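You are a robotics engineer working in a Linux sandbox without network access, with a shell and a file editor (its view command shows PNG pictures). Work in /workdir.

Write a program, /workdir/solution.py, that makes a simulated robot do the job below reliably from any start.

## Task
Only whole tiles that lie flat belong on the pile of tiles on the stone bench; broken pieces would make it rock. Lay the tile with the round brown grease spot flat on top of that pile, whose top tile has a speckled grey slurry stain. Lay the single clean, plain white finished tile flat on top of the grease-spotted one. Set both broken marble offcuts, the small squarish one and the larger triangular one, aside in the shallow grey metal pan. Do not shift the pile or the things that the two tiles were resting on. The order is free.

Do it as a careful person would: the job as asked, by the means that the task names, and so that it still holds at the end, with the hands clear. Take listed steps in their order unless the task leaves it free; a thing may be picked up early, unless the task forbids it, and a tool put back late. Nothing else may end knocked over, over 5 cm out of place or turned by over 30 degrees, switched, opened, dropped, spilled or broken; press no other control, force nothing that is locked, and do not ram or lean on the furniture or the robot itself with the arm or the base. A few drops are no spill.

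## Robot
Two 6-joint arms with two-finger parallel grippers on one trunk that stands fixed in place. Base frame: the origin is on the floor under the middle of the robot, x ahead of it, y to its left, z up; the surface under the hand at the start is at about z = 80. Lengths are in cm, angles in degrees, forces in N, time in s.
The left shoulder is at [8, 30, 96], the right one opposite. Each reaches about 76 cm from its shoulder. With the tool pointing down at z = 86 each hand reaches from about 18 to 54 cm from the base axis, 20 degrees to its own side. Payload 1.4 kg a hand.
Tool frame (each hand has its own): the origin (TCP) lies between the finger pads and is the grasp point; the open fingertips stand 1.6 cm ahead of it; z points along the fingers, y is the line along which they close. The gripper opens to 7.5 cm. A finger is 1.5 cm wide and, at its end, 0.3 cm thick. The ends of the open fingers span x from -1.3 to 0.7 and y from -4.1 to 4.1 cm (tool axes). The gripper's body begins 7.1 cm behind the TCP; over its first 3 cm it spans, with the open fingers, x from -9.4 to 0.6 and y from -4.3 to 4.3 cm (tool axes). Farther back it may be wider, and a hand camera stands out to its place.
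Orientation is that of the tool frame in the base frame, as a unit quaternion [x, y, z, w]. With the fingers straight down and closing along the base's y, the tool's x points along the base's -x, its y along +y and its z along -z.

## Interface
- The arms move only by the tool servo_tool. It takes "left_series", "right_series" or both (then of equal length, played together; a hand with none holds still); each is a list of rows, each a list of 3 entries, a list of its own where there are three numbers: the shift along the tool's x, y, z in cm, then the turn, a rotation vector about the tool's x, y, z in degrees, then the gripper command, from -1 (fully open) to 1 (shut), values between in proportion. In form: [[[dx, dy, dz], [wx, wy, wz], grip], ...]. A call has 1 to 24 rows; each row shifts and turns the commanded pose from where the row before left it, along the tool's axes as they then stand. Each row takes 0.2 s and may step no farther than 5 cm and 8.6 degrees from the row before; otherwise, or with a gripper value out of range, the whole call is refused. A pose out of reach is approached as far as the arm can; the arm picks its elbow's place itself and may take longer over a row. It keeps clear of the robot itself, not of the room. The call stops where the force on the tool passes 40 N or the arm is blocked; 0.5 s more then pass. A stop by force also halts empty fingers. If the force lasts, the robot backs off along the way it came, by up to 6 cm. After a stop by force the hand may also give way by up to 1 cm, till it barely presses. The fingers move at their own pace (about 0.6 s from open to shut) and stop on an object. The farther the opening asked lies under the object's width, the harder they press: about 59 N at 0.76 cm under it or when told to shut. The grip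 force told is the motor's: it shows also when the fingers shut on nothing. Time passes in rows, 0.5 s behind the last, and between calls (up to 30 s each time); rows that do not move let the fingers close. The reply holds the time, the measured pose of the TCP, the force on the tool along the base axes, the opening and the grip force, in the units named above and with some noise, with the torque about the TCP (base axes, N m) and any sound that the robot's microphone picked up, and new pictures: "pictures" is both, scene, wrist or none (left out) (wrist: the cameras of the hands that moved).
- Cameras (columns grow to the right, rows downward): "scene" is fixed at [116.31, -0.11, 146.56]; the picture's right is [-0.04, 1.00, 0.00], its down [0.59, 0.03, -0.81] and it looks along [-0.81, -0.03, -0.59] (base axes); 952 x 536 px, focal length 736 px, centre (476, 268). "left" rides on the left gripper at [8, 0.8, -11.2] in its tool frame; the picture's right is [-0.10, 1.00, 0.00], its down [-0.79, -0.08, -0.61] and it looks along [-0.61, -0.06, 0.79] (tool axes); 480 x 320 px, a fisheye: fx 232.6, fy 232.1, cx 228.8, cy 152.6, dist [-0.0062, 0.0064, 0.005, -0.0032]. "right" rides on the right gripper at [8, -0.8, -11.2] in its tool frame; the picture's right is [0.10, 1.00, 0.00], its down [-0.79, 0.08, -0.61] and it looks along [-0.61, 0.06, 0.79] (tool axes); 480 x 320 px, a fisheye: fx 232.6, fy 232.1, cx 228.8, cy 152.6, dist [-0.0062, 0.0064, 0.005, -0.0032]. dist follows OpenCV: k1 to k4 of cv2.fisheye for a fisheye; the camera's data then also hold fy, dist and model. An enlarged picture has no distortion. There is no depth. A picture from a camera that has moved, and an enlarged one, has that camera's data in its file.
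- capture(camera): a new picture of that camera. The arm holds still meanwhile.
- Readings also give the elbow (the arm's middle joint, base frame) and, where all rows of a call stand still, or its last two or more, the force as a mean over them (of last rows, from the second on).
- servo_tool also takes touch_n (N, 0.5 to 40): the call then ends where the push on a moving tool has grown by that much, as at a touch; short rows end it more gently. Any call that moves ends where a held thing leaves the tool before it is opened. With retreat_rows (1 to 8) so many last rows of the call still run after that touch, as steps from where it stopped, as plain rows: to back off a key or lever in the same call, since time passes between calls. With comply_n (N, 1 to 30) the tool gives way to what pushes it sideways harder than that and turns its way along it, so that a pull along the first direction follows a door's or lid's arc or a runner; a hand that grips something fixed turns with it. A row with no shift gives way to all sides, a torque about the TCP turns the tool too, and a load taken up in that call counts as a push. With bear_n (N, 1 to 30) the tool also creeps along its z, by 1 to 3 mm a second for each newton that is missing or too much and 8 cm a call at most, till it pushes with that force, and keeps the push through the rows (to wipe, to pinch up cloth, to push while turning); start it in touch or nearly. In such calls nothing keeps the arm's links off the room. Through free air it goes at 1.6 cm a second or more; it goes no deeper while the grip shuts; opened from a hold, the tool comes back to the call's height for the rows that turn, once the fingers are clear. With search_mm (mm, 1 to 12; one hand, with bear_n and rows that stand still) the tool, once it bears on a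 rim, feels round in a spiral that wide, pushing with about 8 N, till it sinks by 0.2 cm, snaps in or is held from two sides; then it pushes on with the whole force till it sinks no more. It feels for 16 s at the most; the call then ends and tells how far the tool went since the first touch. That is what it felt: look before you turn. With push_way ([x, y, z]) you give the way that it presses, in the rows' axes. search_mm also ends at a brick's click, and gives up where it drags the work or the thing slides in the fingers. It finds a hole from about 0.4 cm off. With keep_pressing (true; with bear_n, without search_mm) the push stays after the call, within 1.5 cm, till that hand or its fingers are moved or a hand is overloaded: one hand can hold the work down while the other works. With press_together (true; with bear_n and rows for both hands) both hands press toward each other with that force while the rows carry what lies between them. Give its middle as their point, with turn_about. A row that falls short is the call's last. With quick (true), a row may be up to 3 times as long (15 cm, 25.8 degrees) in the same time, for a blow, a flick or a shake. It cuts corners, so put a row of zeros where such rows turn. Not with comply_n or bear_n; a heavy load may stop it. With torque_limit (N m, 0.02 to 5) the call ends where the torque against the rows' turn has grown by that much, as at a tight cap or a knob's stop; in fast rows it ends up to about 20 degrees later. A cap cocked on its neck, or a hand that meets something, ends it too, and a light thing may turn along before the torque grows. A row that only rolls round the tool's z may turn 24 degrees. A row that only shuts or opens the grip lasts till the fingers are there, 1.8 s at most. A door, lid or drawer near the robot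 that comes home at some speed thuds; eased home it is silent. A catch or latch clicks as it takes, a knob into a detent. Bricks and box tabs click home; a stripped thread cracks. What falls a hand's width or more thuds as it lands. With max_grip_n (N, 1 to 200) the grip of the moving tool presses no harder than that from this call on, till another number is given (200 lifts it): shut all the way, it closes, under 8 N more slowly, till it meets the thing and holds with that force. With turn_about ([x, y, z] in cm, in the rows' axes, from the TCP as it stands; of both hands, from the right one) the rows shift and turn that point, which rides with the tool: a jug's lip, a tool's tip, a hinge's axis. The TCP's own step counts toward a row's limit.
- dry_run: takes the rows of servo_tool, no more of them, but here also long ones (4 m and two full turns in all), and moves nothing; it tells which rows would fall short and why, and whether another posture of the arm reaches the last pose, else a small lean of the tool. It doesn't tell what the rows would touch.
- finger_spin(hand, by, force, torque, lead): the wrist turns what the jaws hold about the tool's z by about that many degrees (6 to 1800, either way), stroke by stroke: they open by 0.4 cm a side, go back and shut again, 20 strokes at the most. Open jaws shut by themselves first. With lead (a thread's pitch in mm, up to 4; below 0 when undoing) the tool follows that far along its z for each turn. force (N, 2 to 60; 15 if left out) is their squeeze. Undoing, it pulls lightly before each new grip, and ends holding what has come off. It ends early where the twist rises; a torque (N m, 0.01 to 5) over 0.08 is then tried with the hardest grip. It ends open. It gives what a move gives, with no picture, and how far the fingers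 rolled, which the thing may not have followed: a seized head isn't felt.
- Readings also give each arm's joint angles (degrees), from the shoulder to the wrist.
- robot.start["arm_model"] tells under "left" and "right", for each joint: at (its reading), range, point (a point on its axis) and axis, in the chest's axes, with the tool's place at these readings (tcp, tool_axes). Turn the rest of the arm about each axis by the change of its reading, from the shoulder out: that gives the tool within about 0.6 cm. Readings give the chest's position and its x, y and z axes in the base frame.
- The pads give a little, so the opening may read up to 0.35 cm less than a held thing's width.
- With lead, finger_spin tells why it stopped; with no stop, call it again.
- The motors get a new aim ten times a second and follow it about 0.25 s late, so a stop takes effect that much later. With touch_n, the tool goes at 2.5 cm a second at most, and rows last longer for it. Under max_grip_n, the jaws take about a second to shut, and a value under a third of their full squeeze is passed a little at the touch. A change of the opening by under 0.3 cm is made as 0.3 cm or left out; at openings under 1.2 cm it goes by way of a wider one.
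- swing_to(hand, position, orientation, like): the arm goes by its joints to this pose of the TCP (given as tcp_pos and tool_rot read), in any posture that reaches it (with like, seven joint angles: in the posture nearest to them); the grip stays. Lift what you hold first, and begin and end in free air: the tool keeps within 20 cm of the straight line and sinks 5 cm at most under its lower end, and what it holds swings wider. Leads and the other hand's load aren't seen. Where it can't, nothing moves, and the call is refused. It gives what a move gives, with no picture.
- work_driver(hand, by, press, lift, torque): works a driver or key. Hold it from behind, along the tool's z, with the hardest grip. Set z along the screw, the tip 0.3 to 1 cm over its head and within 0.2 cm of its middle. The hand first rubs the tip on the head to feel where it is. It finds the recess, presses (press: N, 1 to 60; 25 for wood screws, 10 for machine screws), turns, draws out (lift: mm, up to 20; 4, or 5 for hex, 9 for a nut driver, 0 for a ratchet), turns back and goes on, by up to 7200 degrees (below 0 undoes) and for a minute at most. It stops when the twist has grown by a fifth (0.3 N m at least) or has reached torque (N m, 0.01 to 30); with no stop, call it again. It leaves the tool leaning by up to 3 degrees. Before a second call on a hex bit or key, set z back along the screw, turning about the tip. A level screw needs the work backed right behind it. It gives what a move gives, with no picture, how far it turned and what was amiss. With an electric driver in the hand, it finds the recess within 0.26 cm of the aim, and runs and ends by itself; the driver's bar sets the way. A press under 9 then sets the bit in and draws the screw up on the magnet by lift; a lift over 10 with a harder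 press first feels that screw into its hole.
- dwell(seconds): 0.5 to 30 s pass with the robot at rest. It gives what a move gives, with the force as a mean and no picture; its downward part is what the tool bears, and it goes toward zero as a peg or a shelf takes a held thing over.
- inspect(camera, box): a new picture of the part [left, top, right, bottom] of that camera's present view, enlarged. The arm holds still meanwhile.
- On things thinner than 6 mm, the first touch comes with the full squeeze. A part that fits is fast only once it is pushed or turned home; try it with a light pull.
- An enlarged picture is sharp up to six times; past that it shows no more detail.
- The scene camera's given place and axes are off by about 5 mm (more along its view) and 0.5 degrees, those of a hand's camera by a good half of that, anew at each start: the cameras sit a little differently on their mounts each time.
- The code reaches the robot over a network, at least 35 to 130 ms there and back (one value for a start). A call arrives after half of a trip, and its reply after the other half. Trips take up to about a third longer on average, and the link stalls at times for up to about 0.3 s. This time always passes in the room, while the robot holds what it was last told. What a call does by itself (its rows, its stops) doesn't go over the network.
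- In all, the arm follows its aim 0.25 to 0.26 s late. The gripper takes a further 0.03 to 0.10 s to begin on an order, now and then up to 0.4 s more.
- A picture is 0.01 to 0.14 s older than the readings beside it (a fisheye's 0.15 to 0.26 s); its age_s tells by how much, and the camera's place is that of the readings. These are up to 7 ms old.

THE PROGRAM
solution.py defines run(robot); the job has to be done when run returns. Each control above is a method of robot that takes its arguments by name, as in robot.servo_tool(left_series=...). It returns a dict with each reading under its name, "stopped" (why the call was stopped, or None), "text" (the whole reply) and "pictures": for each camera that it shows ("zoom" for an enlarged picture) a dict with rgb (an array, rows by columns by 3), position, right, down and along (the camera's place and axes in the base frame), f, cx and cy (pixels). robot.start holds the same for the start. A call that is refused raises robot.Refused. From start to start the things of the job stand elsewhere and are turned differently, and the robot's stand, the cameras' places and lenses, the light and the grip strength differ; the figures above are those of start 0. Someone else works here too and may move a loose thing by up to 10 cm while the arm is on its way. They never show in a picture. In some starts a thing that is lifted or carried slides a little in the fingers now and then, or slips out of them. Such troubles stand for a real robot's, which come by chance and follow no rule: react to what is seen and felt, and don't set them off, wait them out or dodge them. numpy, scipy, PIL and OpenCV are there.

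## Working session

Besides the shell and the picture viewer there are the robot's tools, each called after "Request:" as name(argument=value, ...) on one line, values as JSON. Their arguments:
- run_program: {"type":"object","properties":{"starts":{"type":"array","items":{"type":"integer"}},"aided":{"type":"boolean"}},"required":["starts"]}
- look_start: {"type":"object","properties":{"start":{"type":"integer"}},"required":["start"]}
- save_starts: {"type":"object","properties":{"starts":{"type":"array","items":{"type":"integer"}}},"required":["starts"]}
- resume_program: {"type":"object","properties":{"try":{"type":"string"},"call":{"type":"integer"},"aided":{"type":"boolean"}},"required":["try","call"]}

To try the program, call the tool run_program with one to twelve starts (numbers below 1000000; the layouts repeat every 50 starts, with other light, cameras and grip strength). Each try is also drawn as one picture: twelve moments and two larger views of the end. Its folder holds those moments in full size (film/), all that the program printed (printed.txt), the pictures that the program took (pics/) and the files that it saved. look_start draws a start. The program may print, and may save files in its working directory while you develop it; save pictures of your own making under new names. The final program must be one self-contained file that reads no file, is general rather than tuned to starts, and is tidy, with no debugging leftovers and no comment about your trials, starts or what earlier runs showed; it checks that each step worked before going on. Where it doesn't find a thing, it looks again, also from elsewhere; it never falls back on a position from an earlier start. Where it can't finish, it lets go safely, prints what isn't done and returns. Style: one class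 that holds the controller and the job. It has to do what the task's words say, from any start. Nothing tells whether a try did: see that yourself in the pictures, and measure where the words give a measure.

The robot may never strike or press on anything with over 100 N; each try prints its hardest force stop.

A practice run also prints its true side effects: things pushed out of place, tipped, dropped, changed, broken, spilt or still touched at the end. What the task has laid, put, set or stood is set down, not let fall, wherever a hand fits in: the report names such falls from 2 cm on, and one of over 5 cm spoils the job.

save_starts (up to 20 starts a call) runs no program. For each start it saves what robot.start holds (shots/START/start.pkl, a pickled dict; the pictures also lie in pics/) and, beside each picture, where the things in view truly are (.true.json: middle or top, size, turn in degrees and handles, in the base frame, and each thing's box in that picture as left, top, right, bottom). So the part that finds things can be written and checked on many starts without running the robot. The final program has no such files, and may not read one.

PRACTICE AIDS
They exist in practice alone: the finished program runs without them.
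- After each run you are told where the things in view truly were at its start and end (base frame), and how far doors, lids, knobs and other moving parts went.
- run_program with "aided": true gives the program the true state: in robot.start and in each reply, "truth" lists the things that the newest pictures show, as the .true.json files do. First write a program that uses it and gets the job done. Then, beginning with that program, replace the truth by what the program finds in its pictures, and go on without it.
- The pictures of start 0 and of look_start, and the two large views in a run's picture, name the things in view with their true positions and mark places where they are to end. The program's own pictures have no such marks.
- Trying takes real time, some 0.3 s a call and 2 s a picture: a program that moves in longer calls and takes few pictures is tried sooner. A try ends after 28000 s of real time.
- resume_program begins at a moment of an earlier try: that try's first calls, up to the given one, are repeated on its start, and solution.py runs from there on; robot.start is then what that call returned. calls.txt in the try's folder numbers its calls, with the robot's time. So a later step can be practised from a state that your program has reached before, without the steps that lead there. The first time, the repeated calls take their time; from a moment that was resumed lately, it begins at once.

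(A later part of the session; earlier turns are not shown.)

```bash
cd /workdir; ls; wc -l src/*.py; cat build.sh; cat src/00_head.py src/10_kin.py
```

```text
__pycache__
build.sh
ctl.py
dev.py
devjob.py
grid.py
kin.py
main.py
mont.py
off.py
pics
runs
shots
solution.py
src
start0
summ.py
t1.py
t10.py
t11.py
t12.py
t13.py
t14.py
t15.py
t16.py
t17.py
t18.py
t2.py
t3.py
t4.py
t5.py
t6.py
t7.py
t8.py
t9.py
v
  214 src/00_head.py
  132 src/10_kin.py
  289 src/20_est.py
  176 src/30_find.py
   68 src/40_space.py
  141 src/50_move.py
  166 src/60_tiles.py
 1186 total
#!/bin/bash
cat /workdir/src/*.py > /workdir/main.py
"""Lay two whole tiles on the pile and set two offcuts aside in the pan.

The tiles are wider than the jaws, so each is pinched by its faces where it overhangs
its support, laid on the pile with the pinched end overhanging, and pushed flush.
The offcuts are picked up from above.

One Kalman filter holds the places of all things and the errors of the arms and cameras;
every picture updates it by matching the things' edges.  Lengths are in cm, angles in
degrees, and a pose is a 4 x 4 matrix in the base frame.
"""
from itertools import product
from types import SimpleNamespace as Record

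import cv2
import numpy as np
from scipy.ndimage import gaussian_filter1d, map_coordinates, maximum_filter1d
from scipy.spatial.transform import Rotation

HANDS = ("left", "right")
JOINTS = [0, 1, 3, 4, 5, 6]
UP = np.array([0.0, 0.0, 1.0])
BENCH = 80.0
SLAB = 1.0
OPEN = 7.5


def rectangle(length, width):
    return np.array([[1, 1], [-1, 1], [-1, -1], [1, -1]]) * [length / 2, width / 2]


# Outlines run anticlockwise about a thing's origin, which is the middle of its top face.
TILE = rectangle(15.0, 12.0)
PAN = rectangle(16.7, 12.7)
PAN_HEIGHT = 2.2
RACK = rectangle(14.4, 15.7)
WHEEL = 5.0 * np.array([[np.cos(a), np.sin(a)] for a in np.arange(24) * np.pi / 12])
OFFCUTS = {
    "triangular offcut": np.array([[-4.68, -1.63], [5.22, -1.63], [-0.54, 3.26]]),
    "small offcut": np.array([[-1.71, -1.23], [1.96, -1.23], [1.47, 1.62], [-1.99, 0.78]]),
}
TILES = ("grease-spotted tile", "finished tile")
TILE_MASS = 0.49
TRUNK = (rectangle(22.0, 90.0), 0.0, 93.0)

# The part of the bench that is searched for loose things, and the places (with yaw and pitch)
# from which the left hand looks over it; the right hand's are their mirror images.
WITHIN_REACH = (20, 64, -54, 46)
OUTLOOKS = [((44, 20, 28), -10, 62), ((37, 9, 23), -25, 79), ((34, 30, 21), 0, 85)]

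# The share of a thing's visible edges that must be found for it to count as seen.
FOUND = 0.55

# A finger is a wedge-shaped plate.  By tool z: its far edge in x, and its thickness.
FINGER_Z = [-6.7, -4.9, -4.4, -3.6, -1.0, 1.6]
FINGER_X = [-9.4, -9.4, -7.0, -5.5, -3.0, -0.55]
FINGER_THICK = [2.3, 2.3, 2.0, 1.6, 0.7, 0.3]
FINGER_EDGE = 0.6
FINGER_TIP = 1.6

# Degrees that each joint's motor yields per N m.
SOFTNESS = np.array([0.72, 0.72, 0.72, 5.7, 5.7, 5.7])

# Standard deviations that the filter starts with.
ARM_DOUBT = [1.5] * 6 + [0.1, 0.15, 0.4, 0.5, 0.8] + [0.6] * 3 + [0.7] * 3 + [0.15] * 3
ARM_GIVE = [0.05, 0.05, 0.5, 0.7, 0.5]
DRIFT_DOUBT = [0.15] * 3 + [0.3] * 3
MOUNT_DOUBT = [0.25] * 3 + [0.3] * 3
SCENE_DOUBT = [0.7] * 3 + [0.5] * 3


# ------------------------------------------------------------------ geometry

def turn(vector):
    """Rotation matrices of rotation vectors."""
    vector = np.array(vector, float)
    matrix = Rotation.from_rotvec(vector.reshape(-1, 3), degrees=True).as_matrix()
    return matrix.reshape(vector.shape + (3,))


def pose(position=(0, 0, 0), rotation=np.eye(3)):
    position, rotation = np.asarray(position, float), np.asarray(rotation)
    result = np.zeros(np.broadcast_shapes(position.shape[:-1], rotation.shape[:-2]) + (4, 4))
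    result[..., :3, :3], result[..., :3, 3], result[..., 3, 3] = rotation, position, 1.0
    return result


def hand_pose(position, yaw, pitch, roll=0):
    """A tool that points to the yaw and dips by the pitch; unrolled, its jaws close sideways."""
    return pose(position, turn(yaw * UP) @ turn([0, 90 + pitch, 0]) @ turn(roll * UP))


def place(poses):
    return poses[..., :3, 3]


def axes(poses):
    return poses[..., :3, :3]


def heading(poses):
    return np.degrees(np.arctan2(poses[..., 1, 0], poses[..., 0, 0]))


def apply(poses, points):
    return points @ np.swapaxes(axes(poses), -1, -2) + place(poses)[..., None, :]


def shifted(poses, shift):
    return pose(place(poses) + shift, axes(poses))


def nudged(poses, step):
    """Poses shifted and turned about their own origins by six-vectors in base axes."""
    return pose(place(poses) + step[..., :3], turn(step[..., 3:]) @ axes(poses))


def levelled(where):
    """A tile's pose laid level, with its x axis pointing away from the robot."""
    return pose(place(where), turn(((heading(where) + 90) % 180 - 90) * UP))


def tipped(where, pivot, angle):
    """A tile's pose with the near end raised about a line on its underside, at x = pivot."""
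    hinge = pose([pivot, 0, -SLAB])
    return where @ hinge @ pose(rotation=turn([0, angle, 0])) @ np.linalg.inv(hinge)


def step_between(start, end):
    """The six-vector by which start must be nudged to become end."""
    rotation = axes(end) @ np.swapaxes(axes(start), -1, -2)
    vector = Rotation.from_matrix(rotation.reshape(-1, 3, 3)).as_rotvec(degrees=True)
    return np.concatenate([place(end) - place(start), vector.reshape(rotation.shape[:-1])], -1)


def lever(arm):
    """How a nudge of one pose moves another that rides on it at the given offset."""
    matrix = np.eye(6)
    matrix[:3, 3:] = np.radians(np.cross(np.eye(3), arm)).T
    return matrix


def norm(vectors):
    return np.linalg.norm(vectors, axis=-1)


def unit(vectors):
    return vectors / (norm(vectors)[..., None] + 1e-9)


def at_height(outline, z):
    return np.concatenate([outline, np.full(outline.shape[:-1] + (1,), float(z))], -1)


def outward(outline):
    """Outward normals of an outline's sides."""
    sides = unit(np.roll(outline, -1, 0) - outline)
    return np.stack([sides[:, 1], -sides[:, 0]], -1)


def outside(outline, points):
    """How far points lie outside a convex outline; below zero inside."""
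    normals = outward(outline)
    return (points[..., :2] @ normals.T - (normals * outline).sum(1)).max(-1)


def distance(solid, points):
    """Signed distance of points from an upright prism (outline, bottom, top)."""
    outline, bottom, top = solid
    beside = outside(outline, points)
    over = np.maximum(points[..., 2] - top, bottom - points[..., 2])
    return (np.hypot(np.maximum(beside, 0), np.maximum(over, 0))
            + np.minimum(np.maximum(beside, over), 0))


def pixels(picture, camera, points):
    """Where points show in a picture taken from the camera pose."""
    local = (points - place(camera)) @ axes(camera)
    if "dist" in picture:
        radius = norm(local[..., :2]) + 1e-9
        angle = np.arctan2(radius, local[..., 2])
        bend = 1 + sum(k * angle ** (2 * i + 2) for i, k in enumerate(picture["dist"]))
        scale = np.where(angle < 1.08, angle * bend, 9.0) / radius
    else:
        scale = 1 / np.maximum(local[..., 2], 1e-3)
    focal = [picture["f"], picture.get("fy", picture["f"])]
    return local[..., :2] * scale[..., None] * focal + [picture["cx"] - 0.5, picture["cy"] - 0.5]


def in_frame(image, spots, border=3):
    return ((spots > border) & (spots < np.array(image.shape[1::-1]) - 1 - border)).all(-1)


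def sample(image, spots):
    return map_coordinates(image, [spots[..., 1], spots[..., 0]], order=1, mode="nearest")


class Setback(Exception):
    """A step did not work out and has to be tried anew."""


class TileJob:
    """The controller of both arms and the job that they do."""

    def __init__(self, robot):
        self.robot = robot
        self.reply = robot.start
        self.random = np.random.default_rng(0)
        self.state, self.doubt = np.zeros(0), np.zeros((0, 0))
        self.scene_slot = self.new_slot(SCENE_DOUBT)
        self.scene = robot.start["pictures"]["scene"]
        self.arms = {hand: self.describe_arm(hand) for hand in HANDS}
        self.things = {}
        self.top = "pile"

    # -------------------------------------------------------------- kinematics

    def describe_arm(self, hand):
        start = self.robot.start
        model = start["arm_model"][hand]
        chest = pose(start["chest position"], np.transpose(start["chest axes"]))
        arm = Record(
            at=np.array(model["at"])[JOINTS],
            limits=np.array(model["range"])[JOINTS],
            points=apply(chest, np.array(model["point"])[JOINTS]),
            axes=unit(np.array(model["axis"])[JOINTS] @ axes(chest).T),
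            tool=chest @ pose(model["tcp"], Rotation.from_matrix(
                np.transpose(model["tool_axes"])).as_matrix()),
            slot=self.new_slot(ARM_DOUBT + DRIFT_DOUBT),
            mount_slot=self.new_slot(MOUNT_DOUBT),
            opening=OPEN, load=None, borne=0.0, seen_at=self.reading(hand))
        self.state[arm.slot[6:11]] = ARM_GIVE
        reach = np.linalg.lstsq(np.c_[arm.axes[4], -arm.axes[5]],
                                arm.points[5] - arm.points[4], rcond=None)[0]
        wrist = arm.points[4] + reach[0] * arm.axes[4]
        arm.wrist = (wrist - place(arm.tool)) @ axes(arm.tool)
        arm.links = norm(np.diff([*arm.points[1:4], wrist], axis=0))
        pointing = arm.tool[:3, 2]
        arm.signs = np.sign([arm.axes[0, 2], 1, 1, 1,
                             arm.axes[4] @ np.cross(pointing, arm.axes[1]),
                             arm.axes[5] @ pointing])
        arm.zero = arm.at - arm.signs * self.link_angles(arm, arm.tool)
        arm.mount = np.linalg.inv(self.reading(hand)) @ self.stated_camera(start["pictures"][hand])
        return arm

    @staticmethod
    def link_angles(arm, tools):
        """Closed-form angles between the links; not a number where out of reach."""
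        wrist = place(tools) + axes(tools) @ arm.wrist - arm.points[0]
        swing = np.arctan2(wrist[..., 1], wrist[..., 0])
        ahead = np.stack([np.cos(swing), np.sin(swing), 0 * swing], -1)
        side = np.cross(UP, ahead)
        along_side = np.einsum("...i,...ij->...j", side, axes(tools))
        pitch = np.arctan2((tools[..., :3, 2] * ahead).sum(-1), tools[..., 2, 2])
        pitch = (pitch + np.pi / 2) % (2 * np.pi) - np.pi / 2
        upper, fore, last = arm.links
        shoulder = arm.points[1] - arm.points[0]
        out = norm(wrist[..., :2]) - norm(shoulder[:2]) - last * np.sin(pitch)
        high = wrist[..., 2] - shoulder[2] - last * np.cos(pitch)
        cosine = (out ** 2 + high ** 2 - upper ** 2 - fore ** 2) / (2 * upper * fore)
        elbow = np.arccos(np.where(np.abs(cosine) < 1, cosine, np.nan))
        lift = np.arctan2(out, high) - np.arctan2(fore * np.sin(elbow), upper + fore * np.cos(elbow))
        return np.degrees(np.stack([
            swing, lift, elbow, pitch - lift - elbow,
            np.arcsin(np.clip(along_side[..., 2], -1, 1)),
            np.arctan2(along_side[..., 0], along_side[..., 1])], -1))

    def joints_for(self, hand, tools):
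        arm = self.arms[hand]
        return arm.zero + arm.signs * self.link_angles(arm, tools)

    def forward(self, hand, joints):
        """Tool poses, and the joints' points and axes, at these joint angles."""
        arm = self.arms[hand]
        chain, points, directions = pose(np.zeros(joints.shape[:-1] + (3,))), [], []
        for i, (point, axis) in enumerate(zip(arm.points, arm.axes)):
            points.append(axes(chain) @ point + place(chain))
            directions.append(axes(chain) @ axis)
            rotation = turn(axis * (joints[..., i:i + 1] - arm.at[i]))
            chain = chain @ pose(point - rotation @ point, rotation)
        return chain @ arm.tool, np.stack(points, -2), np.stack(directions, -2)

    def leeway(self, hand, tools):
        """Degrees that the joints have to spare when the hand is truly at these poses."""
        low, high = self.arms[hand].limits.T
        joints = self.joints_for(hand, self.to_reading(hand, tools))
        low = low + [0, 0, 28, 0, 12, 0]
        high = high - [0, 0, 0, 0, 12, 0]
        return np.nan_to_num(np.minimum(joints - low, high - joints).min(-1), nan=-90)

    # -------------------------------------------------------------- readings and their errors

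    def reading(self, hand):
        rotation = Rotation.from_quat(self.reply[hand + "_tool_rot"]).as_matrix()
        return pose(self.reply[hand + "_tcp_pos"], rotation)

    def width(self, hand):
        return self.reply[hand + "_width"]

    def strains(self, hand, tools):
        """How a degree at each joint nudges the tool, and the joints' torques in N m from the
        arm's own weight and from its load."""
        arm = self.arms[hand]
        joints = self.joints_for(hand, tools)
        _, points, directions = self.forward(hand, np.where(np.isnan(joints), arm.at, joints))
        swings = np.radians(np.cross(directions, place(tools)[..., None, :] - points))

        def torques(link, mass, centre):
            moments = np.cross(centre[..., None, :] - points, -0.0981 * mass * UP)
            return (moments * directions).sum(-1) * (np.arange(6) <= link)

        own = (torques(1, 1.5, points[..., 1:3, :].mean(-2)) + torques(2, 1.0, points[..., 2:4, :].mean(-2))
               + torques(3, 0.9, place(tools @ pose(arm.wrist)))
               + torques(5, 0.7, place(tools @ pose([-4.4, 0, -8.5]))))
        load = torques(5, arm.borne * arm.load.mass, place(tools @ arm.load.pose)) if arm.load else 0 * own
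        return np.concatenate([swings, directions], -1), own, load

    def error_basis(self, hand, tools):
        """How each of an arm's error terms nudges the tool: joint offsets, give under weight,
        the place of the arm's foot, the place of the TCP and a slow drift."""
        swings, own, load = self.strains(hand, tools)
        eye = np.broadcast_to(np.eye(3), axes(tools).shape)
        shifts, turns = np.concatenate([eye, 0 * eye], -1), np.concatenate([0 * eye, eye], -1)
        span = place(tools)[..., None, :] - self.arms[hand].points[0]
        foot = np.concatenate([np.radians(np.cross(eye, span)), eye], -1)
        tip = np.concatenate([np.swapaxes(axes(tools), -1, -2), 0 * eye], -1)
        give = (swings * (own + load)[..., None])[..., 1:, :]
        return np.swapaxes(np.concatenate([swings, give, shifts, foot, tip, shifts, turns], -2), -1, -2)

    def to_command(self, hand, tools):
        """Where to aim so that the soft joints bring a loaded hand to these readings."""
        swings, _, load = self.strains(hand, tools)
        return nudged(tools, -(swings * (load * SOFTNESS)[..., None]).sum(-2))

    def to_true(self, hand, tools):
        return nudged(tools, self.error_basis(hand, tools) @ self.state[self.arms[hand].slot])

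    def to_reading(self, hand, tools, rounds=1):
        guess = tools
        for _ in range(rounds):
            guess = nudged(tools, -self.error_basis(hand, guess) @ self.state[self.arms[hand].slot])
        return guess

    def tool(self, hand):
        """Where the hand truly is."""
        return self.to_true(hand, self.reading(hand))
```

```bash
cd /workdir; cat src/20_est.py
```

```text
    # -------------------------------------------------------------- the filter

    def new_slot(self, deviations):
        slot = len(self.state) + np.arange(len(deviations))
        self.state = np.pad(self.state, (0, len(slot)))
        self.doubt = np.pad(self.doubt, (0, len(slot)))
        self.doubt[slot, slot] = np.square(deviations)
        return slot

    def set_doubt(self, thing, deviations):
        """Forget how well a thing's pose was known."""
        self.doubt[thing.slot], self.doubt[:, thing.slot] = 0, 0
        self.doubt[thing.slot, thing.slot] = np.square(deviations)

    def loosen(self, thing, deviations):
        self.doubt[thing.slot, thing.slot] += np.square(deviations)

    def add_thing(self, name, kind, outline, height, where, deviations, mass=0.0):
        slot = self.things[name].slot if name in self.things else self.new_slot(deviations)
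        thing = Record(name=name, kind=kind, outline=outline, height=height, pose=where,
                       slot=slot, mass=mass, holder=None, votes=0)
        self.things[name] = thing
        self.set_doubt(thing, deviations)
        return thing

    def where(self, thing):
        return thing.pose if thing.holder is None else self.tool(thing.holder) @ thing.pose

    def age_drift(self, hand):
        """The farther an arm has moved, the less is known of its drift."""
        arm, now = self.arms[hand], self.reading(hand)
        step = step_between(arm.seen_at, now)
        keep = np.exp(-(norm(step[:3]) + 0.3 * norm(step[3:]) + 0.5) / 25)
        drift = arm.slot[-6:]
        self.state[drift] *= keep
        self.doubt[drift] *= keep
        self.doubt[:, drift] *= keep
        self.doubt[drift, drift] += (1 - keep ** 2) * np.square(DRIFT_DOUBT)
        arm.seen_at = now

    def hand_gain(self, hand, point):
        """How the filter's state nudges a pose that rides on the hand at this point."""
        gain = np.zeros((6, len(self.state)))
        reading = self.reading(hand)
        gain[:, self.arms[hand].slot] = lever(point - place(reading)) @ self.error_basis(hand, reading)
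        return gain

    def thing_gain(self, thing):
        if thing.holder is None:
            gain, frame = np.zeros((6, len(self.state))), np.eye(3)
        else:
            gain = self.hand_gain(thing.holder, place(self.where(thing)))
            frame = axes(self.tool(thing.holder))
        if thing.slot is not None:
            gain[:, thing.slot] = np.kron(np.eye(2), frame)
        return gain

    @staticmethod
    def stated_camera(picture):
        frame = np.transpose([picture["right"], picture["down"], picture["along"]])
        return pose(picture["position"], Rotation.from_matrix(frame).as_matrix())

    def camera(self, source):
        """Where a camera truly is."""
        if source == "scene":
            return nudged(self.stated_camera(self.scene), self.state[self.scene_slot])
        arm = self.arms[source]
        return self.tool(source) @ nudged(arm.mount, self.state[arm.mount_slot])

    def camera_gain(self, source):
        if source == "scene":
            gain = np.zeros((6, len(self.state)))
            gain[:, self.scene_slot] = np.eye(6)
        else:
            gain = self.hand_gain(source, place(self.camera(source)))
            gain[:, self.arms[source].mount_slot] = np.kron(np.eye(2), axes(self.tool(source)))
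        return gain

    def correct(self, change):
        """Add a change to the state; the things' shares go straight into their poses."""
        self.state = self.state + change
        for thing in self.things.values():
            thing.pose = nudged(thing.pose, self.state[thing.slot])
            self.state[thing.slot] = 0

    # -------------------------------------------------------------- matching edges

    def view(self, source, picture):
        """A picture as channels in which the edges of each kind of thing have about unit contrast."""
        rgb = cv2.GaussianBlur(picture["rgb"].astype(np.float32), (0, 0), 0.6)
        grey = rgb.mean(2)
        tint = np.median(rgb[..., 2]) / np.median(rgb[..., 0])
        wood = (tint * rgb[..., 0] - rgb[..., 2]) / (grey + 25)
        channels = {"marble": grey / 35, "pan": np.log(grey + 10) / 0.12, "rack": np.minimum(wood, 0.35) / 0.1,
                    "wheel": -grey / 14, "fingers": -np.minimum(grey, 130) / 20}
        return self.refresh(Record(source=source, picture=picture, rgb=rgb, grey=grey, channels=channels))

    def refresh(self, view):
        """Note in a view where its camera and the arms now are."""
        view.camera = self.camera(view.source)
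        view.arms = {hand: self.arm_balls(hand, self.tool(hand), self.width(hand)) for hand in HANDS}
        return view

    def edges(self, thing, eye):
        """The edges of a thing that show from the eye, as start, end and a direction that
        points to the edge's outer side, in the thing's own axes."""
        if thing.kind == "fingers":
            return thing.edges
        top, foot = at_height(thing.outline, 0), at_height(thing.outline, -thing.height)
        normals = at_height(outward(thing.outline), 0)
        facing = ((eye - top) * normals).sum(1) > 0
        found = []
        for i, normal in enumerate(normals):
            j = (i + 1) % len(top)
            if thing.kind != "wheel" and eye[2] > 0.5 and not (thing.kind == "rack" and facing[i]):
                found.append((top[i], top[j], normal))
            if facing[i] and thing.kind == "marble" and thing.height <= SLAB:
                found.append((foot[i], foot[j], -UP))
                if eye[2] <= 0.5:
                    found.append((top[i], top[j], UP))
            if facing[i] != facing[j] and thing.kind in ("rack", "wheel"):
                found.append((top[j], foot[j] + 1.2 * UP, normals[j if facing[i] else i]))
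        return found

    def edge_points(self, view, thing):
        """Points along a thing's edges that nothing hides, each with its edge's directions."""
        where = self.where(thing)
        rows = []
        for start, end, out in self.edges(thing, place(np.linalg.inv(where) @ view.camera)):
            count = int(np.clip(norm(end - start) * 2, 8, 20))
            rows += [(start + share * (end - start), unit(end - start), out)
                     for share in np.linspace(0.08, 0.92, count)]
        rows = np.array(rows).reshape(-1, 3, 3)
        return rows if thing.kind == "fingers" else rows[self.visible(view, apply(where, rows[:, 0]), thing)]

    def visible(self, view, points, own=None):
        """Which points lie in the picture with no arm and no other thing in front of them."""
        eye = place(view.camera)
        rays, reach = unit(eye - points), norm(eye - points)
        path = points[:, None] + np.geomspace(0.5, 24, 22)[:, None] * rays[:, None]
        within = np.geomspace(0.5, 24, 22) < reach[:, None]
        result = ~in_frame(view.grey, pixels(view.picture, view.camera, points))
        for thing in self.things.values():
            if thing is not own and thing.kind != "pan":
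                result |= ((distance(self.prism(thing), path) < 0.02) & within).any(1)
        for hand, (centres, radii) in view.arms.items():
            offsets = centres - eye
            radii = np.where(norm(offsets) < radii + 5, 0, radii + (0.55 if hand == view.source else 1.2))
            depth = -rays @ offsets.T
            miss = np.square(offsets).sum(1) - np.square(depth)
            result |= ((miss < radii ** 2) & (depth > 0) & (depth < reach[:, None])).any(1)
        return ~result

    def edge_profiles(self, view, camera, poses, seen, offsets):
        """For each edge point: the contrast at pixel offsets across the edge, and how
        nudges of the camera and of the things move the point across it."""
        profiles, slopes, scales = [], [], []
        for k, (where, (thing, rows)) in enumerate(zip(poses, seen)):
            points = apply(where, rows[:, 0])
            spots = pixels(view.picture, camera, points)
            motion = np.stack([pixels(view.picture, camera, points + 0.01 * axis) - spots
                               for axis in np.eye(3)], 1) / 0.01
            along, out = (np.einsum("ni,nij->nj", rows[:, i] @ axes(where).T, motion) for i in (1, 2))
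            across = unit(along[:, ::-1] * [1, -1])
            across *= np.sign((across * out).sum(1))[:, None]
            push = np.einsum("nij,nj->ni", motion, across)
            slope = np.zeros((len(points), 6 + 6 * len(seen)))
            slope[:, :6] = -np.c_[push, np.radians(np.cross(points - place(camera), push))]
            slope[:, 6 + 6 * k:12 + 6 * k] = np.c_[push, np.radians(np.cross(points - place(where), push))]
            line = spots[:, None] + offsets[:, None] * across[:, None]
            image = view.channels[thing.kind]
            inner = sample(image, line - across[:, None])
            profile = inner - sample(image, line + across[:, None])
            if thing.kind == "marble":
                level = rows[:, 2, 2] == 0
                profile = np.where(level[:, None], profile * np.clip(inner - 2.6, 0, 1), np.abs(profile))
            profiles.append(profile * in_frame(image, line, 1))
            slopes.append(slope)
            scales.append(norm(push))
        return np.concatenate(profiles), np.concatenate(slopes), np.concatenate(scales)

    def best_guess(self, profiles, offsets, slopes):
        """Anneal over the filter's uncertainty for the nudges that put most points on edges."""
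        _, strength, directions = np.linalg.svd(slopes, full_matrices=False)
        directions = directions[strength > 0.3 * np.sqrt(len(slopes))]
        if not len(directions):
            return np.zeros(slopes.shape[1])
        slopes = slopes @ directions.T
        pitch, merit = offsets[1] - offsets[0], np.tanh(np.maximum(profiles - 0.1, 0))
        crowd = self.random.normal(0, 1.2, (3000, len(directions)))
        crowd[0] = 0
        rows = np.arange(len(slopes))
        for blur in np.geomspace(max(offsets[-1] / 10, 1.0), 0.7, 7):
            soft = gaussian_filter1d(maximum_filter1d(merit, int(blur / pitch) | 1, axis=1),
                                     blur / pitch, axis=1, mode="constant")
            soft[:, [0, -1]] = 0
            index = np.clip((crowd @ slopes.T - offsets[0]) / pitch + 0.5, 0, len(offsets) - 1).astype(int)
            score = soft[rows, index].sum(1) / 4 - np.square(crowd).sum(1) / 2
            best = crowd[np.argsort(-score)[:60]]
            spread = np.linalg.inv(np.eye(len(directions)) + slopes.T @ slopes / (len(rows) * blur ** 2))
            jumps = self.random.multivariate_normal(np.zeros(len(spread)), spread * 0.4, 1500)
            pairs = best[self.random.integers(60, size=(3, 1500))]
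            crowd = np.r_[best, pairs[0] + 0.5 * (pairs[1] - pairs[2]) * (np.arange(1500) % 2)[:, None] + jumps]
        return best[0] @ directions

    def match(self, view, things):
        """Fit the things' edges to a picture.  Gives the fit and, by name, the share of each
        thing's visible edges that was found."""
        camera = view.camera
        seen = [(thing, self.edge_points(view, thing)) for thing in things]
        seen = [(thing, rows) for thing, rows in seen if len(rows) >= 8]
        if not seen:
            return None, {}
        poses = [self.where(thing) for thing, _ in seen]
        gain = np.concatenate([self.camera_gain(view.source)] + [self.thing_gain(t) for t, _ in seen])
        root = np.linalg.cholesky(gain @ self.doubt @ gain.T + 1e-6 * np.eye(len(gain)))

        def profiles_at(guess, offsets):
            steps = (root @ guess).reshape(-1, 6)
            profiles, slopes, scales = self.edge_profiles(
                view, nudged(camera, steps[0]), nudged(np.array(poses), steps[1:]), seen, offsets)
            return profiles, slopes @ root, scales

        guess = np.zeros(len(gain))
        reach = np.clip(3.5 * norm(profiles_at(guess, np.zeros(1))[1]).max(), 5, 90)
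        offsets = np.arange(-reach, reach, 0.5)
        profiles, slopes, _ = profiles_at(guess, offsets)
        guess = self.best_guess(profiles, offsets, slopes)
        slack = np.concatenate([np.full(len(rows), 0.03 if thing.kind in ("marble", "fingers") else 0.12)
                                for thing, rows in seen])
        for window in (5.0, 3.5, 2.5, 2.0, 2.0):
            offsets = np.arange(-window, window + 0.01, 0.125)
            profiles, slopes, scales = profiles_at(guess, offsets)
            peaks = (profiles[:, 1:-1] >= profiles[:, :-2]) & (profiles[:, 1:-1] > profiles[:, 2:])
            merit = peaks * np.tanh(profiles[:, 1:-1]) * np.exp(-np.square(offsets[1:-1] / window))
            index = merit.argmax(1)
            miss = offsets[index + 1]
            found = (merit.max(1) > 0) & (profiles[np.arange(len(miss)), index + 1] > 0.3)
            noise = np.hypot(0.35, slack * scales)
            change = np.zeros(len(guess))
            for _ in range(4):
                rest = miss - slopes @ change
                weight = found / (1 + np.square(rest / (noise * window / 1.5))) / (8 * noise ** 2)
                information = np.eye(len(guess)) + (slopes.T * weight) @ slopes
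                change = np.linalg.solve(information, (slopes.T * weight) @ miss - guess)
            guess = guess + change
        found &= np.abs(miss - slopes @ change) < np.maximum(2 * noise, 1.0)
        shares = {}
        for (thing, rows), hits in zip(seen, np.split(found, np.cumsum([len(r) for _, r in seen]))):
            level = rows[:, 2, 2] == 0
            shares[thing.name] = max(hits.mean(), hits[level].mean() if level.sum() >= 12 else 0)
        return Record(gain=gain, root=root, guess=guess, information=information), shares

    def observe(self, view, things, need=FOUND):
        """Update the filter with those of the things that the picture shows where they are
        expected.  Gives, by name, the share of edges found; hidden things are left out."""
        if view.source != "scene":
            self.age_drift(view.source)
        self.refresh(view)
        result, things = {}, [thing for thing in things if thing.kind != "pan"]
        while things:
            fit, shares = self.match(view, things)
            result.update(shares)
            if not shares:
                break
            worst = min(shares, key=shares.get)
            if shares[worst] >= need:
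                link = self.doubt @ np.linalg.solve(fit.root, fit.gain).T
                self.doubt -= link @ (np.eye(len(fit.guess)) - np.linalg.inv(fit.information)) @ link.T
                self.correct(link @ fit.guess)
                self.refresh(view)
                break
            things = [thing for thing in things if thing.name != worst]
        return result

    def fingers(self, hand):
        """The fingers' outline as the hand's own camera sees it."""
        edges = []
        for side in (-1, 1):
            half = self.width(hand) / 2
            flip = np.array([1, side, 1])
            back = [np.array([FINGER_EDGE, half + np.interp(z, FINGER_Z, FINGER_THICK), z]) * flip
                    for z in (1.3, -1.0, -1.4, -4.4)]
            slope = [np.array([np.interp(z, FINGER_Z, FINGER_X), half, z]) * flip for z in (1.2, -3.4)]
            tip = [np.array([x, half + 0.15, FINGER_TIP]) * flip for x in (0.3, -0.3)]
            edges += [(*back[:2], np.array([0, side, 0])), (*back[2:], np.array([0, side, 0])),
                      (*slope, np.array([0, -side, 0]))]
        return Record(name="fingers", kind="fingers", edges=edges, pose=pose(), slot=None, holder=hand)
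```

```bash
cd /workdir; cat src/30_find.py
```

```text
    # -------------------------------------------------------------- finding things

    def from_above(self, view, kind, z, region, cell, own=None):
        """A channel redrawn as a map of the plane at height z, with rows along y: the map,
        the cells' places, and which cells the camera sees."""
        grid = np.stack(np.meshgrid(np.arange(*region[:2], cell), np.arange(*region[2:], cell)), -1)
        spots = pixels(view.picture, view.camera, at_height(grid, z)).astype(np.float32)
        flat = cv2.remap(view.channels[kind], spots[..., 0], spots[..., 1], cv2.INTER_LINEAR,
                         borderMode=cv2.BORDER_REPLICATE)
        coarse = at_height(grid[::3, ::3], z)
        shown = self.visible(view, coarse.reshape(-1, 3), own).reshape(coarse.shape[:2])
        return flat, grid, shown.repeat(3, 0).repeat(3, 1)[:len(grid), :grid.shape[1]]

    def search(self, view, kind, outline, z, region, cell, yaws, own=None, count=1):
        """The best places for an outline at height z, as (score, pose).  A place scores by
        its weakest sides, so that a blotch or a corner of something else does not pass."""
        flat, grid, shown = self.from_above(view, kind, z, region, cell, own)
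        flat = cv2.GaussianBlur(flat, (0, 0), 0.7)
        pad = int(norm(outline).max() / cell) + 3
        rows, columns = flat.shape

        def moved(image, step):
            matrix = np.float32([[1, 0, -step[0]], [0, 1, -step[1]]])
            return cv2.warpAffine(image, matrix, (columns, rows), borderMode=cv2.BORDER_REPLICATE)

        def along(padded, spots):
            corners = np.round(spots / cell).astype(int) + pad
            return sum(padded[j:j + rows, i:i + columns] for i, j in corners) / len(corners)

        cover = np.pad(shown.astype(np.float32), pad)
        best, best_yaw = np.zeros(flat.shape, np.float32), np.zeros(flat.shape)
        for yaw in yaws:
            corners = outline @ turn(yaw * UP)[:2, :2].T
            score = np.ones(flat.shape, np.float32)
            for start, end, normal in zip(corners, np.roll(corners, -1, 0), outward(corners)):
                if kind == "pan":
                    inner, outer = moved(flat, -1.2 / cell * normal), moved(flat, 1.2 / cell * normal)
                    contrast = np.tanh((inner + outer) / 2 - np.abs(inner - outer) / 4 - flat)
                else:
                    inner, outer = moved(flat, -1.5 * normal), moved(flat, 1.5 * normal)
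                    contrast = np.tanh(inner - outer) * np.clip(inner - 2.6, 0, 1)
                spots = start + np.linspace(0.12, 0.88, 14 if kind == "pan" else 8)[:, None] * (end - start)
                side = along(np.pad(contrast * shown, pad), spots) + 0.15 * (1 - along(cover, spots))
                score *= np.maximum(side, 0.01)
            best_yaw[score > best] = yaw
            best = np.maximum(best, score)
        places = []
        for _ in range(count):
            index = np.unravel_index(best.argmax(), best.shape)
            places.append((best[index] ** (1 / len(outline)), pose([*grid[index], z], turn(best_yaw[index] * UP))))
            best[norm(grid - grid[index]) < 0.6 * norm(outline).max()] = 0
        return places

    def add_faces(self, view):
        """Add tile faces that are not yet known, each at the height where it has a tile's size."""
        places = [found for z in np.arange(BENCH + 4, BENCH + 19, 2.0) for found in self.search(
            view, "marble", TILE, z, (32, 84, -48, 56), 0.4, range(0, 180, 6), count=4)]
        eye, added = place(view.camera), []
        for score, where in sorted(places, key=lambda found: -found[0]):
            ray = unit(place(where) - eye)
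            if score > 0.3 and len(self.things) < 3 and all(
                    norm(np.cross(ray, place(other.pose) - eye)) > 8 for other in self.things.values()):
                face = self.add_thing(f"face {len(self.state)}", "marble", TILE, SLAB, where,
                                      [1.1, 1.1, 1.1, 0.05, 0.05, 3], TILE_MASS)
                self.doubt[np.ix_(face.slot[:3], face.slot[:3])] += np.outer(2.5 * ray, 2.5 * ray)
                added.append(face)
        return added

    def confirm_faces(self, view, faces):
        """Count the pictures that bear a face out, and forget a face that most do not."""
        for name, share in self.observe(view, faces).items():
            self.things[name].votes += 1 if share >= FOUND else -1
            if self.things[name].votes < 0:
                del self.things[name]

    def stain(self, views, face):
        """How much darker in blue a face's middle is than its border, by the sharpest views."""
        grid = np.array(list(product(np.linspace(-6.3, 6.3, 43), np.linspace(-4.8, 4.8, 33))))
        points, total, weights = apply(face.pose, at_height(grid, 0)), 0.0, 1e-9
        for view in views:
            shown = self.visible(view, points, face)
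            middle, border = shown[norm(grid) < 3], shown[norm(grid) > 5]
            if middle.mean() > 0.8 and border.mean() > 0.3:
                spots = pixels(view.picture, view.camera, points)
                blue = sample(view.rgb[..., 2], spots)
                weight = np.linalg.eigvalsh(np.cov(spots.T))[0]
                total += weight * (1 - np.percentile(blue[norm(grid) < 3][middle], 10)
                                   / np.median(blue[norm(grid) > 5][border]))
                weights += weight
        return total / weights

    def rack_under(self, views, face):
        """How well a wooden rack under the face explains the views, and where it stands."""
        (x, y, top), cell = place(face.pose) - SLAB * UP, 0.4
        wood = other = 0
        for view, z in product(views, (top - 0.8, BENCH + 0.8)):
            flat, grid, shown = self.from_above(view, "rack", z, (x - 20, x + 20, y - 20, y + 20), cell)
            wood, other = wood + (shown & (flat > 1)), other + (shown & (flat <= 1))
        evidence = np.clip((wood - 2.0 * other) / (wood + other + 1), -1, 1).astype(np.float32)
        found = []
        for yaw in heading(levelled(face.pose)) + np.array([0, -6, 6, -12, 12]):
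            kernel = outside(RACK, (grid - [x, y])[22:-21, 22:-21] @ turn(yaw * UP)[:2, :2]) < 0
            score = cv2.filter2D(evidence, -1, (kernel / kernel.sum()).astype(np.float32))
            score[norm(grid - [x, y]) > 9] = -1
            index = np.unravel_index(score.argmax(), score.shape)
            found.append((score[index], pose([*grid[index], top], turn(yaw * UP))))
        return max(found, key=lambda fit: fit[0])

    def name_tiles(self, views):
        """Tell the three faces apart by their stains and by what they lie on, and add the supports."""
        faces = list(self.things.values())
        stains = {face.name: self.stain(views, face) for face in faces}
        racks = {face.name: self.rack_under(views, face) for face in faces}
        clean, *stained = sorted(faces, key=lambda face: stains[face.name])
        pile, spotted = sorted(stained, key=lambda face: stains[face.name] + max(racks[face.name][0], 0) / 2)
        self.things = {}
        for face, name in ((spotted, TILES[0]), (clean, TILES[1])):
            (score, rack), top = racks[face.name], place(face.pose)[2] - SLAB
            if score > 0.1:
                self.add_thing(name + " support", "rack", RACK, top - BENCH, rack, [0.6, 0.6, 0.1, 0.05, 0.05, 3])
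            else:
                self.add_thing(name + " support", "wheel", WHEEL, top - BENCH, shifted(face.pose, -SLAB * UP),
                               [0.9, 0.9, 0.05, 0.05, 0.05, 0.05])
            face.name, self.things[name] = name, face
        pile.name, pile.height, self.things["pile"] = "pile", place(pile.pose)[2] - BENCH, pile

    def find_loose(self, name, views):
        """Search the views for the pan or an offcut.  True if it was found."""
        own = self.things.get(name)
        if name == "pan":
            shape, z, need = ("pan", PAN, PAN_HEIGHT), BENCH + 1.3, 0.6
        else:
            shape, z, need = ("marble", OFFCUTS[name], SLAB), BENCH + SLAB, 0.8
        yaws, cell = (range(0, 180, 4), 0.3) if name == "pan" else (range(0, 360, 6), 0.2)
        score, where = max((self.search(view, *shape[:2], z, WITHIN_REACH, cell, yaws, own)[0] for view in views),
                           key=lambda found: found[0])
        if score > need:
            where[2, 3] = BENCH + shape[2]
            self.add_thing(name, *shape, where, [0.4, 0.4, 0.04, 0.05, 0.05, 5], 0.05)
        return score > need

    def sweep(self, hands=HANDS, higher=0):
        """Views of the bench from several places of each hand."""
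        for hand in hands:
            side = 1 if hand == "left" else -1
            self.rest(HANDS[1 - HANDS.index(hand)])
            for (x, y, z), yaw, pitch in OUTLOOKS:
                self.travel(hand, hand_pose([x, y * side, BENCH + z + higher], yaw * side, pitch - 2.5 * higher))
                yield self.wrist_view(hand)

    def survey(self):
        """Find everything that the job is about."""
        views = [self.view("scene", self.scene)]
        self.add_faces(views[0])
        for hand in HANDS:
            self.reach(hand, shifted(self.tool(hand), [-2, 0, 11]), pace=3)
        for hand in HANDS:
            self.rest(hand)
        for face in list(self.things.values()):
            view = self.zoom_view("scene", apply(face.pose, at_height(1.25 * TILE, 0)))
            if view:
                views.append(view)
                self.confirm_faces(view, [face])
        for higher in (0, 6):
            for view in self.sweep(higher=higher):
                views.append(view)
                self.confirm_faces(view, self.things.values())
                if len(self.things) < 3:
                    self.confirm_faces(view, self.add_faces(view))
            if len(self.things) == 3:
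                break
        else:
            raise Setback("the pile and the two tiles were not all found")
        self.name_tiles(views)
        for name in ("pan", *OFFCUTS):
            self.find_loose(name, views[:1] + views[-6:])
```

```bash
cd /workdir; cat src/40_space.py src/50_move.py
```

```text
    # -------------------------------------------------------------- free space

    def prism(self, thing):
        where = self.where(thing)
        top = place(where)[2]
        return apply(where, at_height(thing.outline, 0))[:, :2], top - thing.height, top

    @staticmethod
    def finger_points(opening):
        points = []
        for z in [*np.arange(FINGER_TIP, -5, -0.65), FINGER_Z[0]]:
            spread = np.linspace(FINGER_EDGE, np.interp(z, FINGER_Z, FINGER_X), 3 + int(FINGER_TIP - z))
            depth = opening / 2 + np.array([0, np.interp(z, FINGER_Z, FINGER_THICK)])
            points += [[x, side * y, z] for x, y, side in product(spread, depth, (-1, 1))]
        return np.array(points)

    def arm_balls(self, hand, tools, opening):
        """The arm as balls (centres, radii); the fingers come first, as bare points."""
        fingers = self.finger_points(opening)
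        rail = list(product(np.linspace(-8.4, -0.4, 5), np.linspace(-3.2, 3.2, 5), [-8.0]))
        barrel = [[-4.4, 0, z] for z in (-11, -14, -17, -20)]
        stalk = [[x, 0, -11.4] for x in (0, 2, 4, 6)] + [place(self.arms[hand].mount)]
        local = np.concatenate([fingers, rail, barrel, [[-8.2, 0, -10]], stalk])
        radii = [0.0] * len(fingers) + [1.3] * len(rail) + [3.3] * 4 + [2.0] + [0.8] * 4 + [1.9]
        joints = self.joints_for(hand, tools)
        _, points, _ = self.forward(hand, np.where(np.isnan(joints), self.arms[hand].at, joints))
        shares = np.linspace(0, 0.8, 5)[:, None]
        links = [points[..., i:i + 1, :] * (1 - shares) + points[..., i + 1:i + 2, :] * shares for i in (1, 2)]
        centres = np.concatenate([apply(tools, local), links[0][..., 2:, :], links[1], points[..., 3:5, :]], -2)
        return centres, np.array(radii + [4.5] * 8 + [4.0] * 2)


    def solids(self, skip):
        """Prisms for the robot's trunk and for the things that stand on the bench."""
        found = [TRUNK]
        for thing in self.things.values():
            if thing.holder is not None or thing.name in skip:
                continue
            outline, bottom, top = self.prism(thing)
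            middle = outline.mean(0)
            if thing.kind == "pan":
                outer, inner = (middle + scale * (outline - middle) for scale in (1.03, 0.92))
                found += [(np.array([outer[i - 1], outer[i], inner[i], inner[i - 1]]), bottom, top)
                          for i in range(4)]
            else:
                found.append((outline, bottom, top))
            if thing.kind == "rack":
                found.append((middle + 1.08 * (outline - middle), bottom, bottom + 2))
        return found

    def clearance(self, hand, tools, opening, skip=(), load=None, extra=()):
        """How far the arm and its load stay from everything but the things to skip, with the
        hand at these poses.  The fingers are allowed closer than the rest of the arm."""
        centres, radii = self.arm_balls(hand, tools, opening)
        bulky = radii > 0
        if load is not None:
            rim = np.concatenate([load.outline + share * (np.roll(load.outline, 1, 0) - load.outline)
                                  for share in np.arange(6) / 6])
            centres = np.concatenate([centres, apply(tools @ load.pose, at_height(rim, -SLAB))], -2)
            radii, bulky = np.pad(radii, (0, len(rim))), np.pad(bulky, (0, len(rim)))
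        gaps = centres[..., 2] - BENCH + 0.6 * ~bulky
        for solid in [*self.solids(skip), *extra]:
            gaps = np.minimum(gaps, distance(solid, centres))
        other = HANDS[1 - HANDS.index(hand)]
        balls, sizes = self.arm_balls(other, self.tool(other), OPEN)
        apart = norm(centres[..., bulky, None, :] - balls[sizes > 1.5]) - sizes[sizes > 1.5] - 6
        gaps[..., bulky] = np.minimum(gaps[..., bulky], apart.min(-1))
        return (gaps - radii - 0.4 * bulky).min(-1)

    # -------------------------------------------------------------- moving

    def call(self, control, **arguments):
        self.reply = {**self.reply, **getattr(self.robot, control)(**arguments)}
        return self.reply

    def steer(self, hand, aims, **options):
        """Send the steps from each aim to the next.  False if the hand was stopped on the way."""
        steps = step_between(aims[:-1], aims[1:]).reshape(-1, 2, 3) @ axes(aims[:-1])
        grip = float(np.clip(1 - 2 * self.arms[hand].opening / OPEN, -1, 1))
        rows = [[*step.tolist(), grip] for step in steps]
        for first in range(0, len(rows), 24):
            if self.call("servo_tool", **{hand + "_series": rows[first:first + 24]}, **options)["stopped"]:
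                return False
        return True

    def send(self, hand, path, **options):
        """Lead the hand from its present reading through these."""
        return self.steer(hand, self.to_command(hand, np.concatenate([self.reading(hand)[None], path])), **options)

    def bear(self, hand, share):
        """Take up a share of the load's weight, or hand it over, without moving."""
        before = self.to_command(hand, self.reading(hand))
        self.arms[hand].borne = share
        after = self.to_command(hand, self.reading(hand))
        return self.steer(hand, np.concatenate([before[None], self.between(before, after, 5)]))

    def grip(self, hand, opening, steps=1):
        """Open or shut the fingers on the spot."""
        for value in np.linspace(self.width(hand), opening, steps + 1)[1:]:
            self.arms[hand].opening = value
            self.send(hand, np.array([self.reading(hand)] * 2))

    @staticmethod
    def between(start, end, count):
        return nudged(start, np.linspace(0, 1, count + 1)[1:, None] * step_between(start, end))

    def line(self, hand, goal, pace=2.0, settle=0, **options):
        """Move straight to a true pose, so many cm a row, and then work off the joints' lag."""
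        goal = self.to_reading(hand, goal, 3)
        for attempt in range(settle + 1):
            step = step_between(self.reading(hand), goal)
            if attempt and norm(step[:3]) < 0.12 and norm(step[3:]) < 0.5:
                break
            count = int(max(norm(step[:3]), norm(step[3:]) / 2.5) / min(pace, 3.0)) + 1
            if not self.send(hand, self.between(self.reading(hand), goal, count), **options):
                return False
        return True

    def reach(self, hand, goal, pace=2.0, settle=0):
        if not self.line(hand, goal, pace, settle):
            raise Setback(f"the {hand} hand was stopped: {self.reply['stopped']}")

    def route(self, hand, goal):
        """Joint angles along the shortest way to a pose that keeps well clear of everything."""
        arm, here = self.arms[hand], self.tool(hand)
        opening = max(self.width(hand), arm.opening)

        def joints(tool):
            return self.joints_for(hand, self.to_reading(hand, tool, 3))

        def eased(tool):
            options = [shifted(tool, rise * UP - back * tool[:3, 2])
                       for rise, back in ((6, 0), (12, 0), (0, 6), (8, 6), (16, 6))]
            return [[]] + [[joints(option)] for option in options if self.leeway(hand, option) > 0]

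        start, end = self.joints_for(hand, self.reading(hand)), joints(goal)
        if np.isnan(start).any():
            start = np.array(self.reply[hand + "_joint angles"])[JOINTS]
        middles = [[], [joints(self.rest_pose(hand))], [(start + end) / 2 - [0, 20, 10, -20, 0, 0]]]
        ways = [np.array([start, *first, *middle, *last, end])
                for first, middle, last in product(eased(here), middles, eased(goal))]
        ways.sort(key=lambda way: norm(np.diff(way, axis=0)).sum())
        need = np.minimum(self.clearance(hand, np.array([here, goal]), opening, load=arm.load) - 0.2, 3.0)
        best, best_spare = None, -1.0
        for way in ways:
            way = np.concatenate([np.linspace(a, b, int(np.abs(b - a).max() / 4) + 2)
                                  for a, b in zip(way, way[1:])])
            if np.isnan(way).any() or (way[1:] < arm.limits[:, 0] - 3).any() or (way[1:] > arm.limits[:, 1] + 3).any():
                continue
            tools = self.to_true(hand, self.forward(hand, way)[0])
            wanted = np.minimum(3.0, (need + 0.15 * norm(place(tools)[:, None] - place(tools)[[0, -1]])).min(1))
            spare = (self.clearance(hand, tools, opening, load=arm.load) - wanted).min()
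            if spare > best_spare:
                best, best_spare = way, spare
            if spare >= 0:
                break
        if best is None:
            raise Setback(f"the {hand} hand finds no clear way")
        return best

    def travel(self, hand, goal, settle=0):
        """Bring the hand to a true pose through free air, by its joints."""
        way = self.route(hand, goal)
        fine = np.concatenate([np.linspace(a, b, 8, endpoint=False) for a, b in zip(way, way[1:])] + [way[-1:]])
        tools = self.forward(hand, fine)[0]
        steps = step_between(tools[:-1], tools[1:])
        rows = np.cumsum(np.maximum(norm(steps[:, :3]) / 3.2, norm(steps[:, 3:]) / 7.0))
        marks = np.linspace(0, rows[-1], int(rows[-1]) + 2)[1:]
        path = tools[1:][np.minimum(np.searchsorted(rows, marks), len(rows) - 1)]
        if not self.send(hand, path):
            raise Setback(f"the {hand} hand was stopped: {self.reply['stopped']}")
        self.reach(hand, goal, settle=settle)

    def rest_pose(self, hand):
        side = 1 if hand == "left" else -1
        return hand_pose([30, 44 * side, BENCH + 22], 30 * side, 75)

    def rest(self, hand):
        if norm(place(self.tool(hand)) - place(self.rest_pose(hand))) > 4:
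            self.travel(hand, self.rest_pose(hand))

    # -------------------------------------------------------------- looking

    def wrist_view(self, hand):
        return self.view(hand, self.call("capture", camera=hand)["pictures"][hand])

    def zoom_view(self, source, points, margin=20):
        """An enlarged picture of the part of a camera's view that holds these points."""
        whole = self.robot.start["pictures"][source]
        spots = pixels(whole, self.camera(source), points)
        size = np.array(whole["rgb"].shape[1::-1])
        low, high = np.maximum(spots.min(0) - margin, 0), np.minimum(spots.max(0) + margin, size)
        if (high - low < 1.5 * margin).any():
            return None
        box = [int(edge) for edge in (*low, *high)]
        return self.view(source, self.call("inspect", camera=source, box=box)["pictures"]["zoom"])

    def look(self, hand, things):
        """Update the things, and the arm, from the hand's camera."""
        return self.observe(self.wrist_view(hand), things)

    def watch(self, things):
        """Update the things from an enlarged scene picture."""
        corners = np.concatenate([apply(self.where(thing), at_height(thing.outline, 0)) for thing in things])
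        view = self.zoom_view("scene", corners)
        return self.observe(view, things) if view else {}

    def large_things(self):
        return [thing for thing in self.things.values() if thing.name not in OFFCUTS]
```

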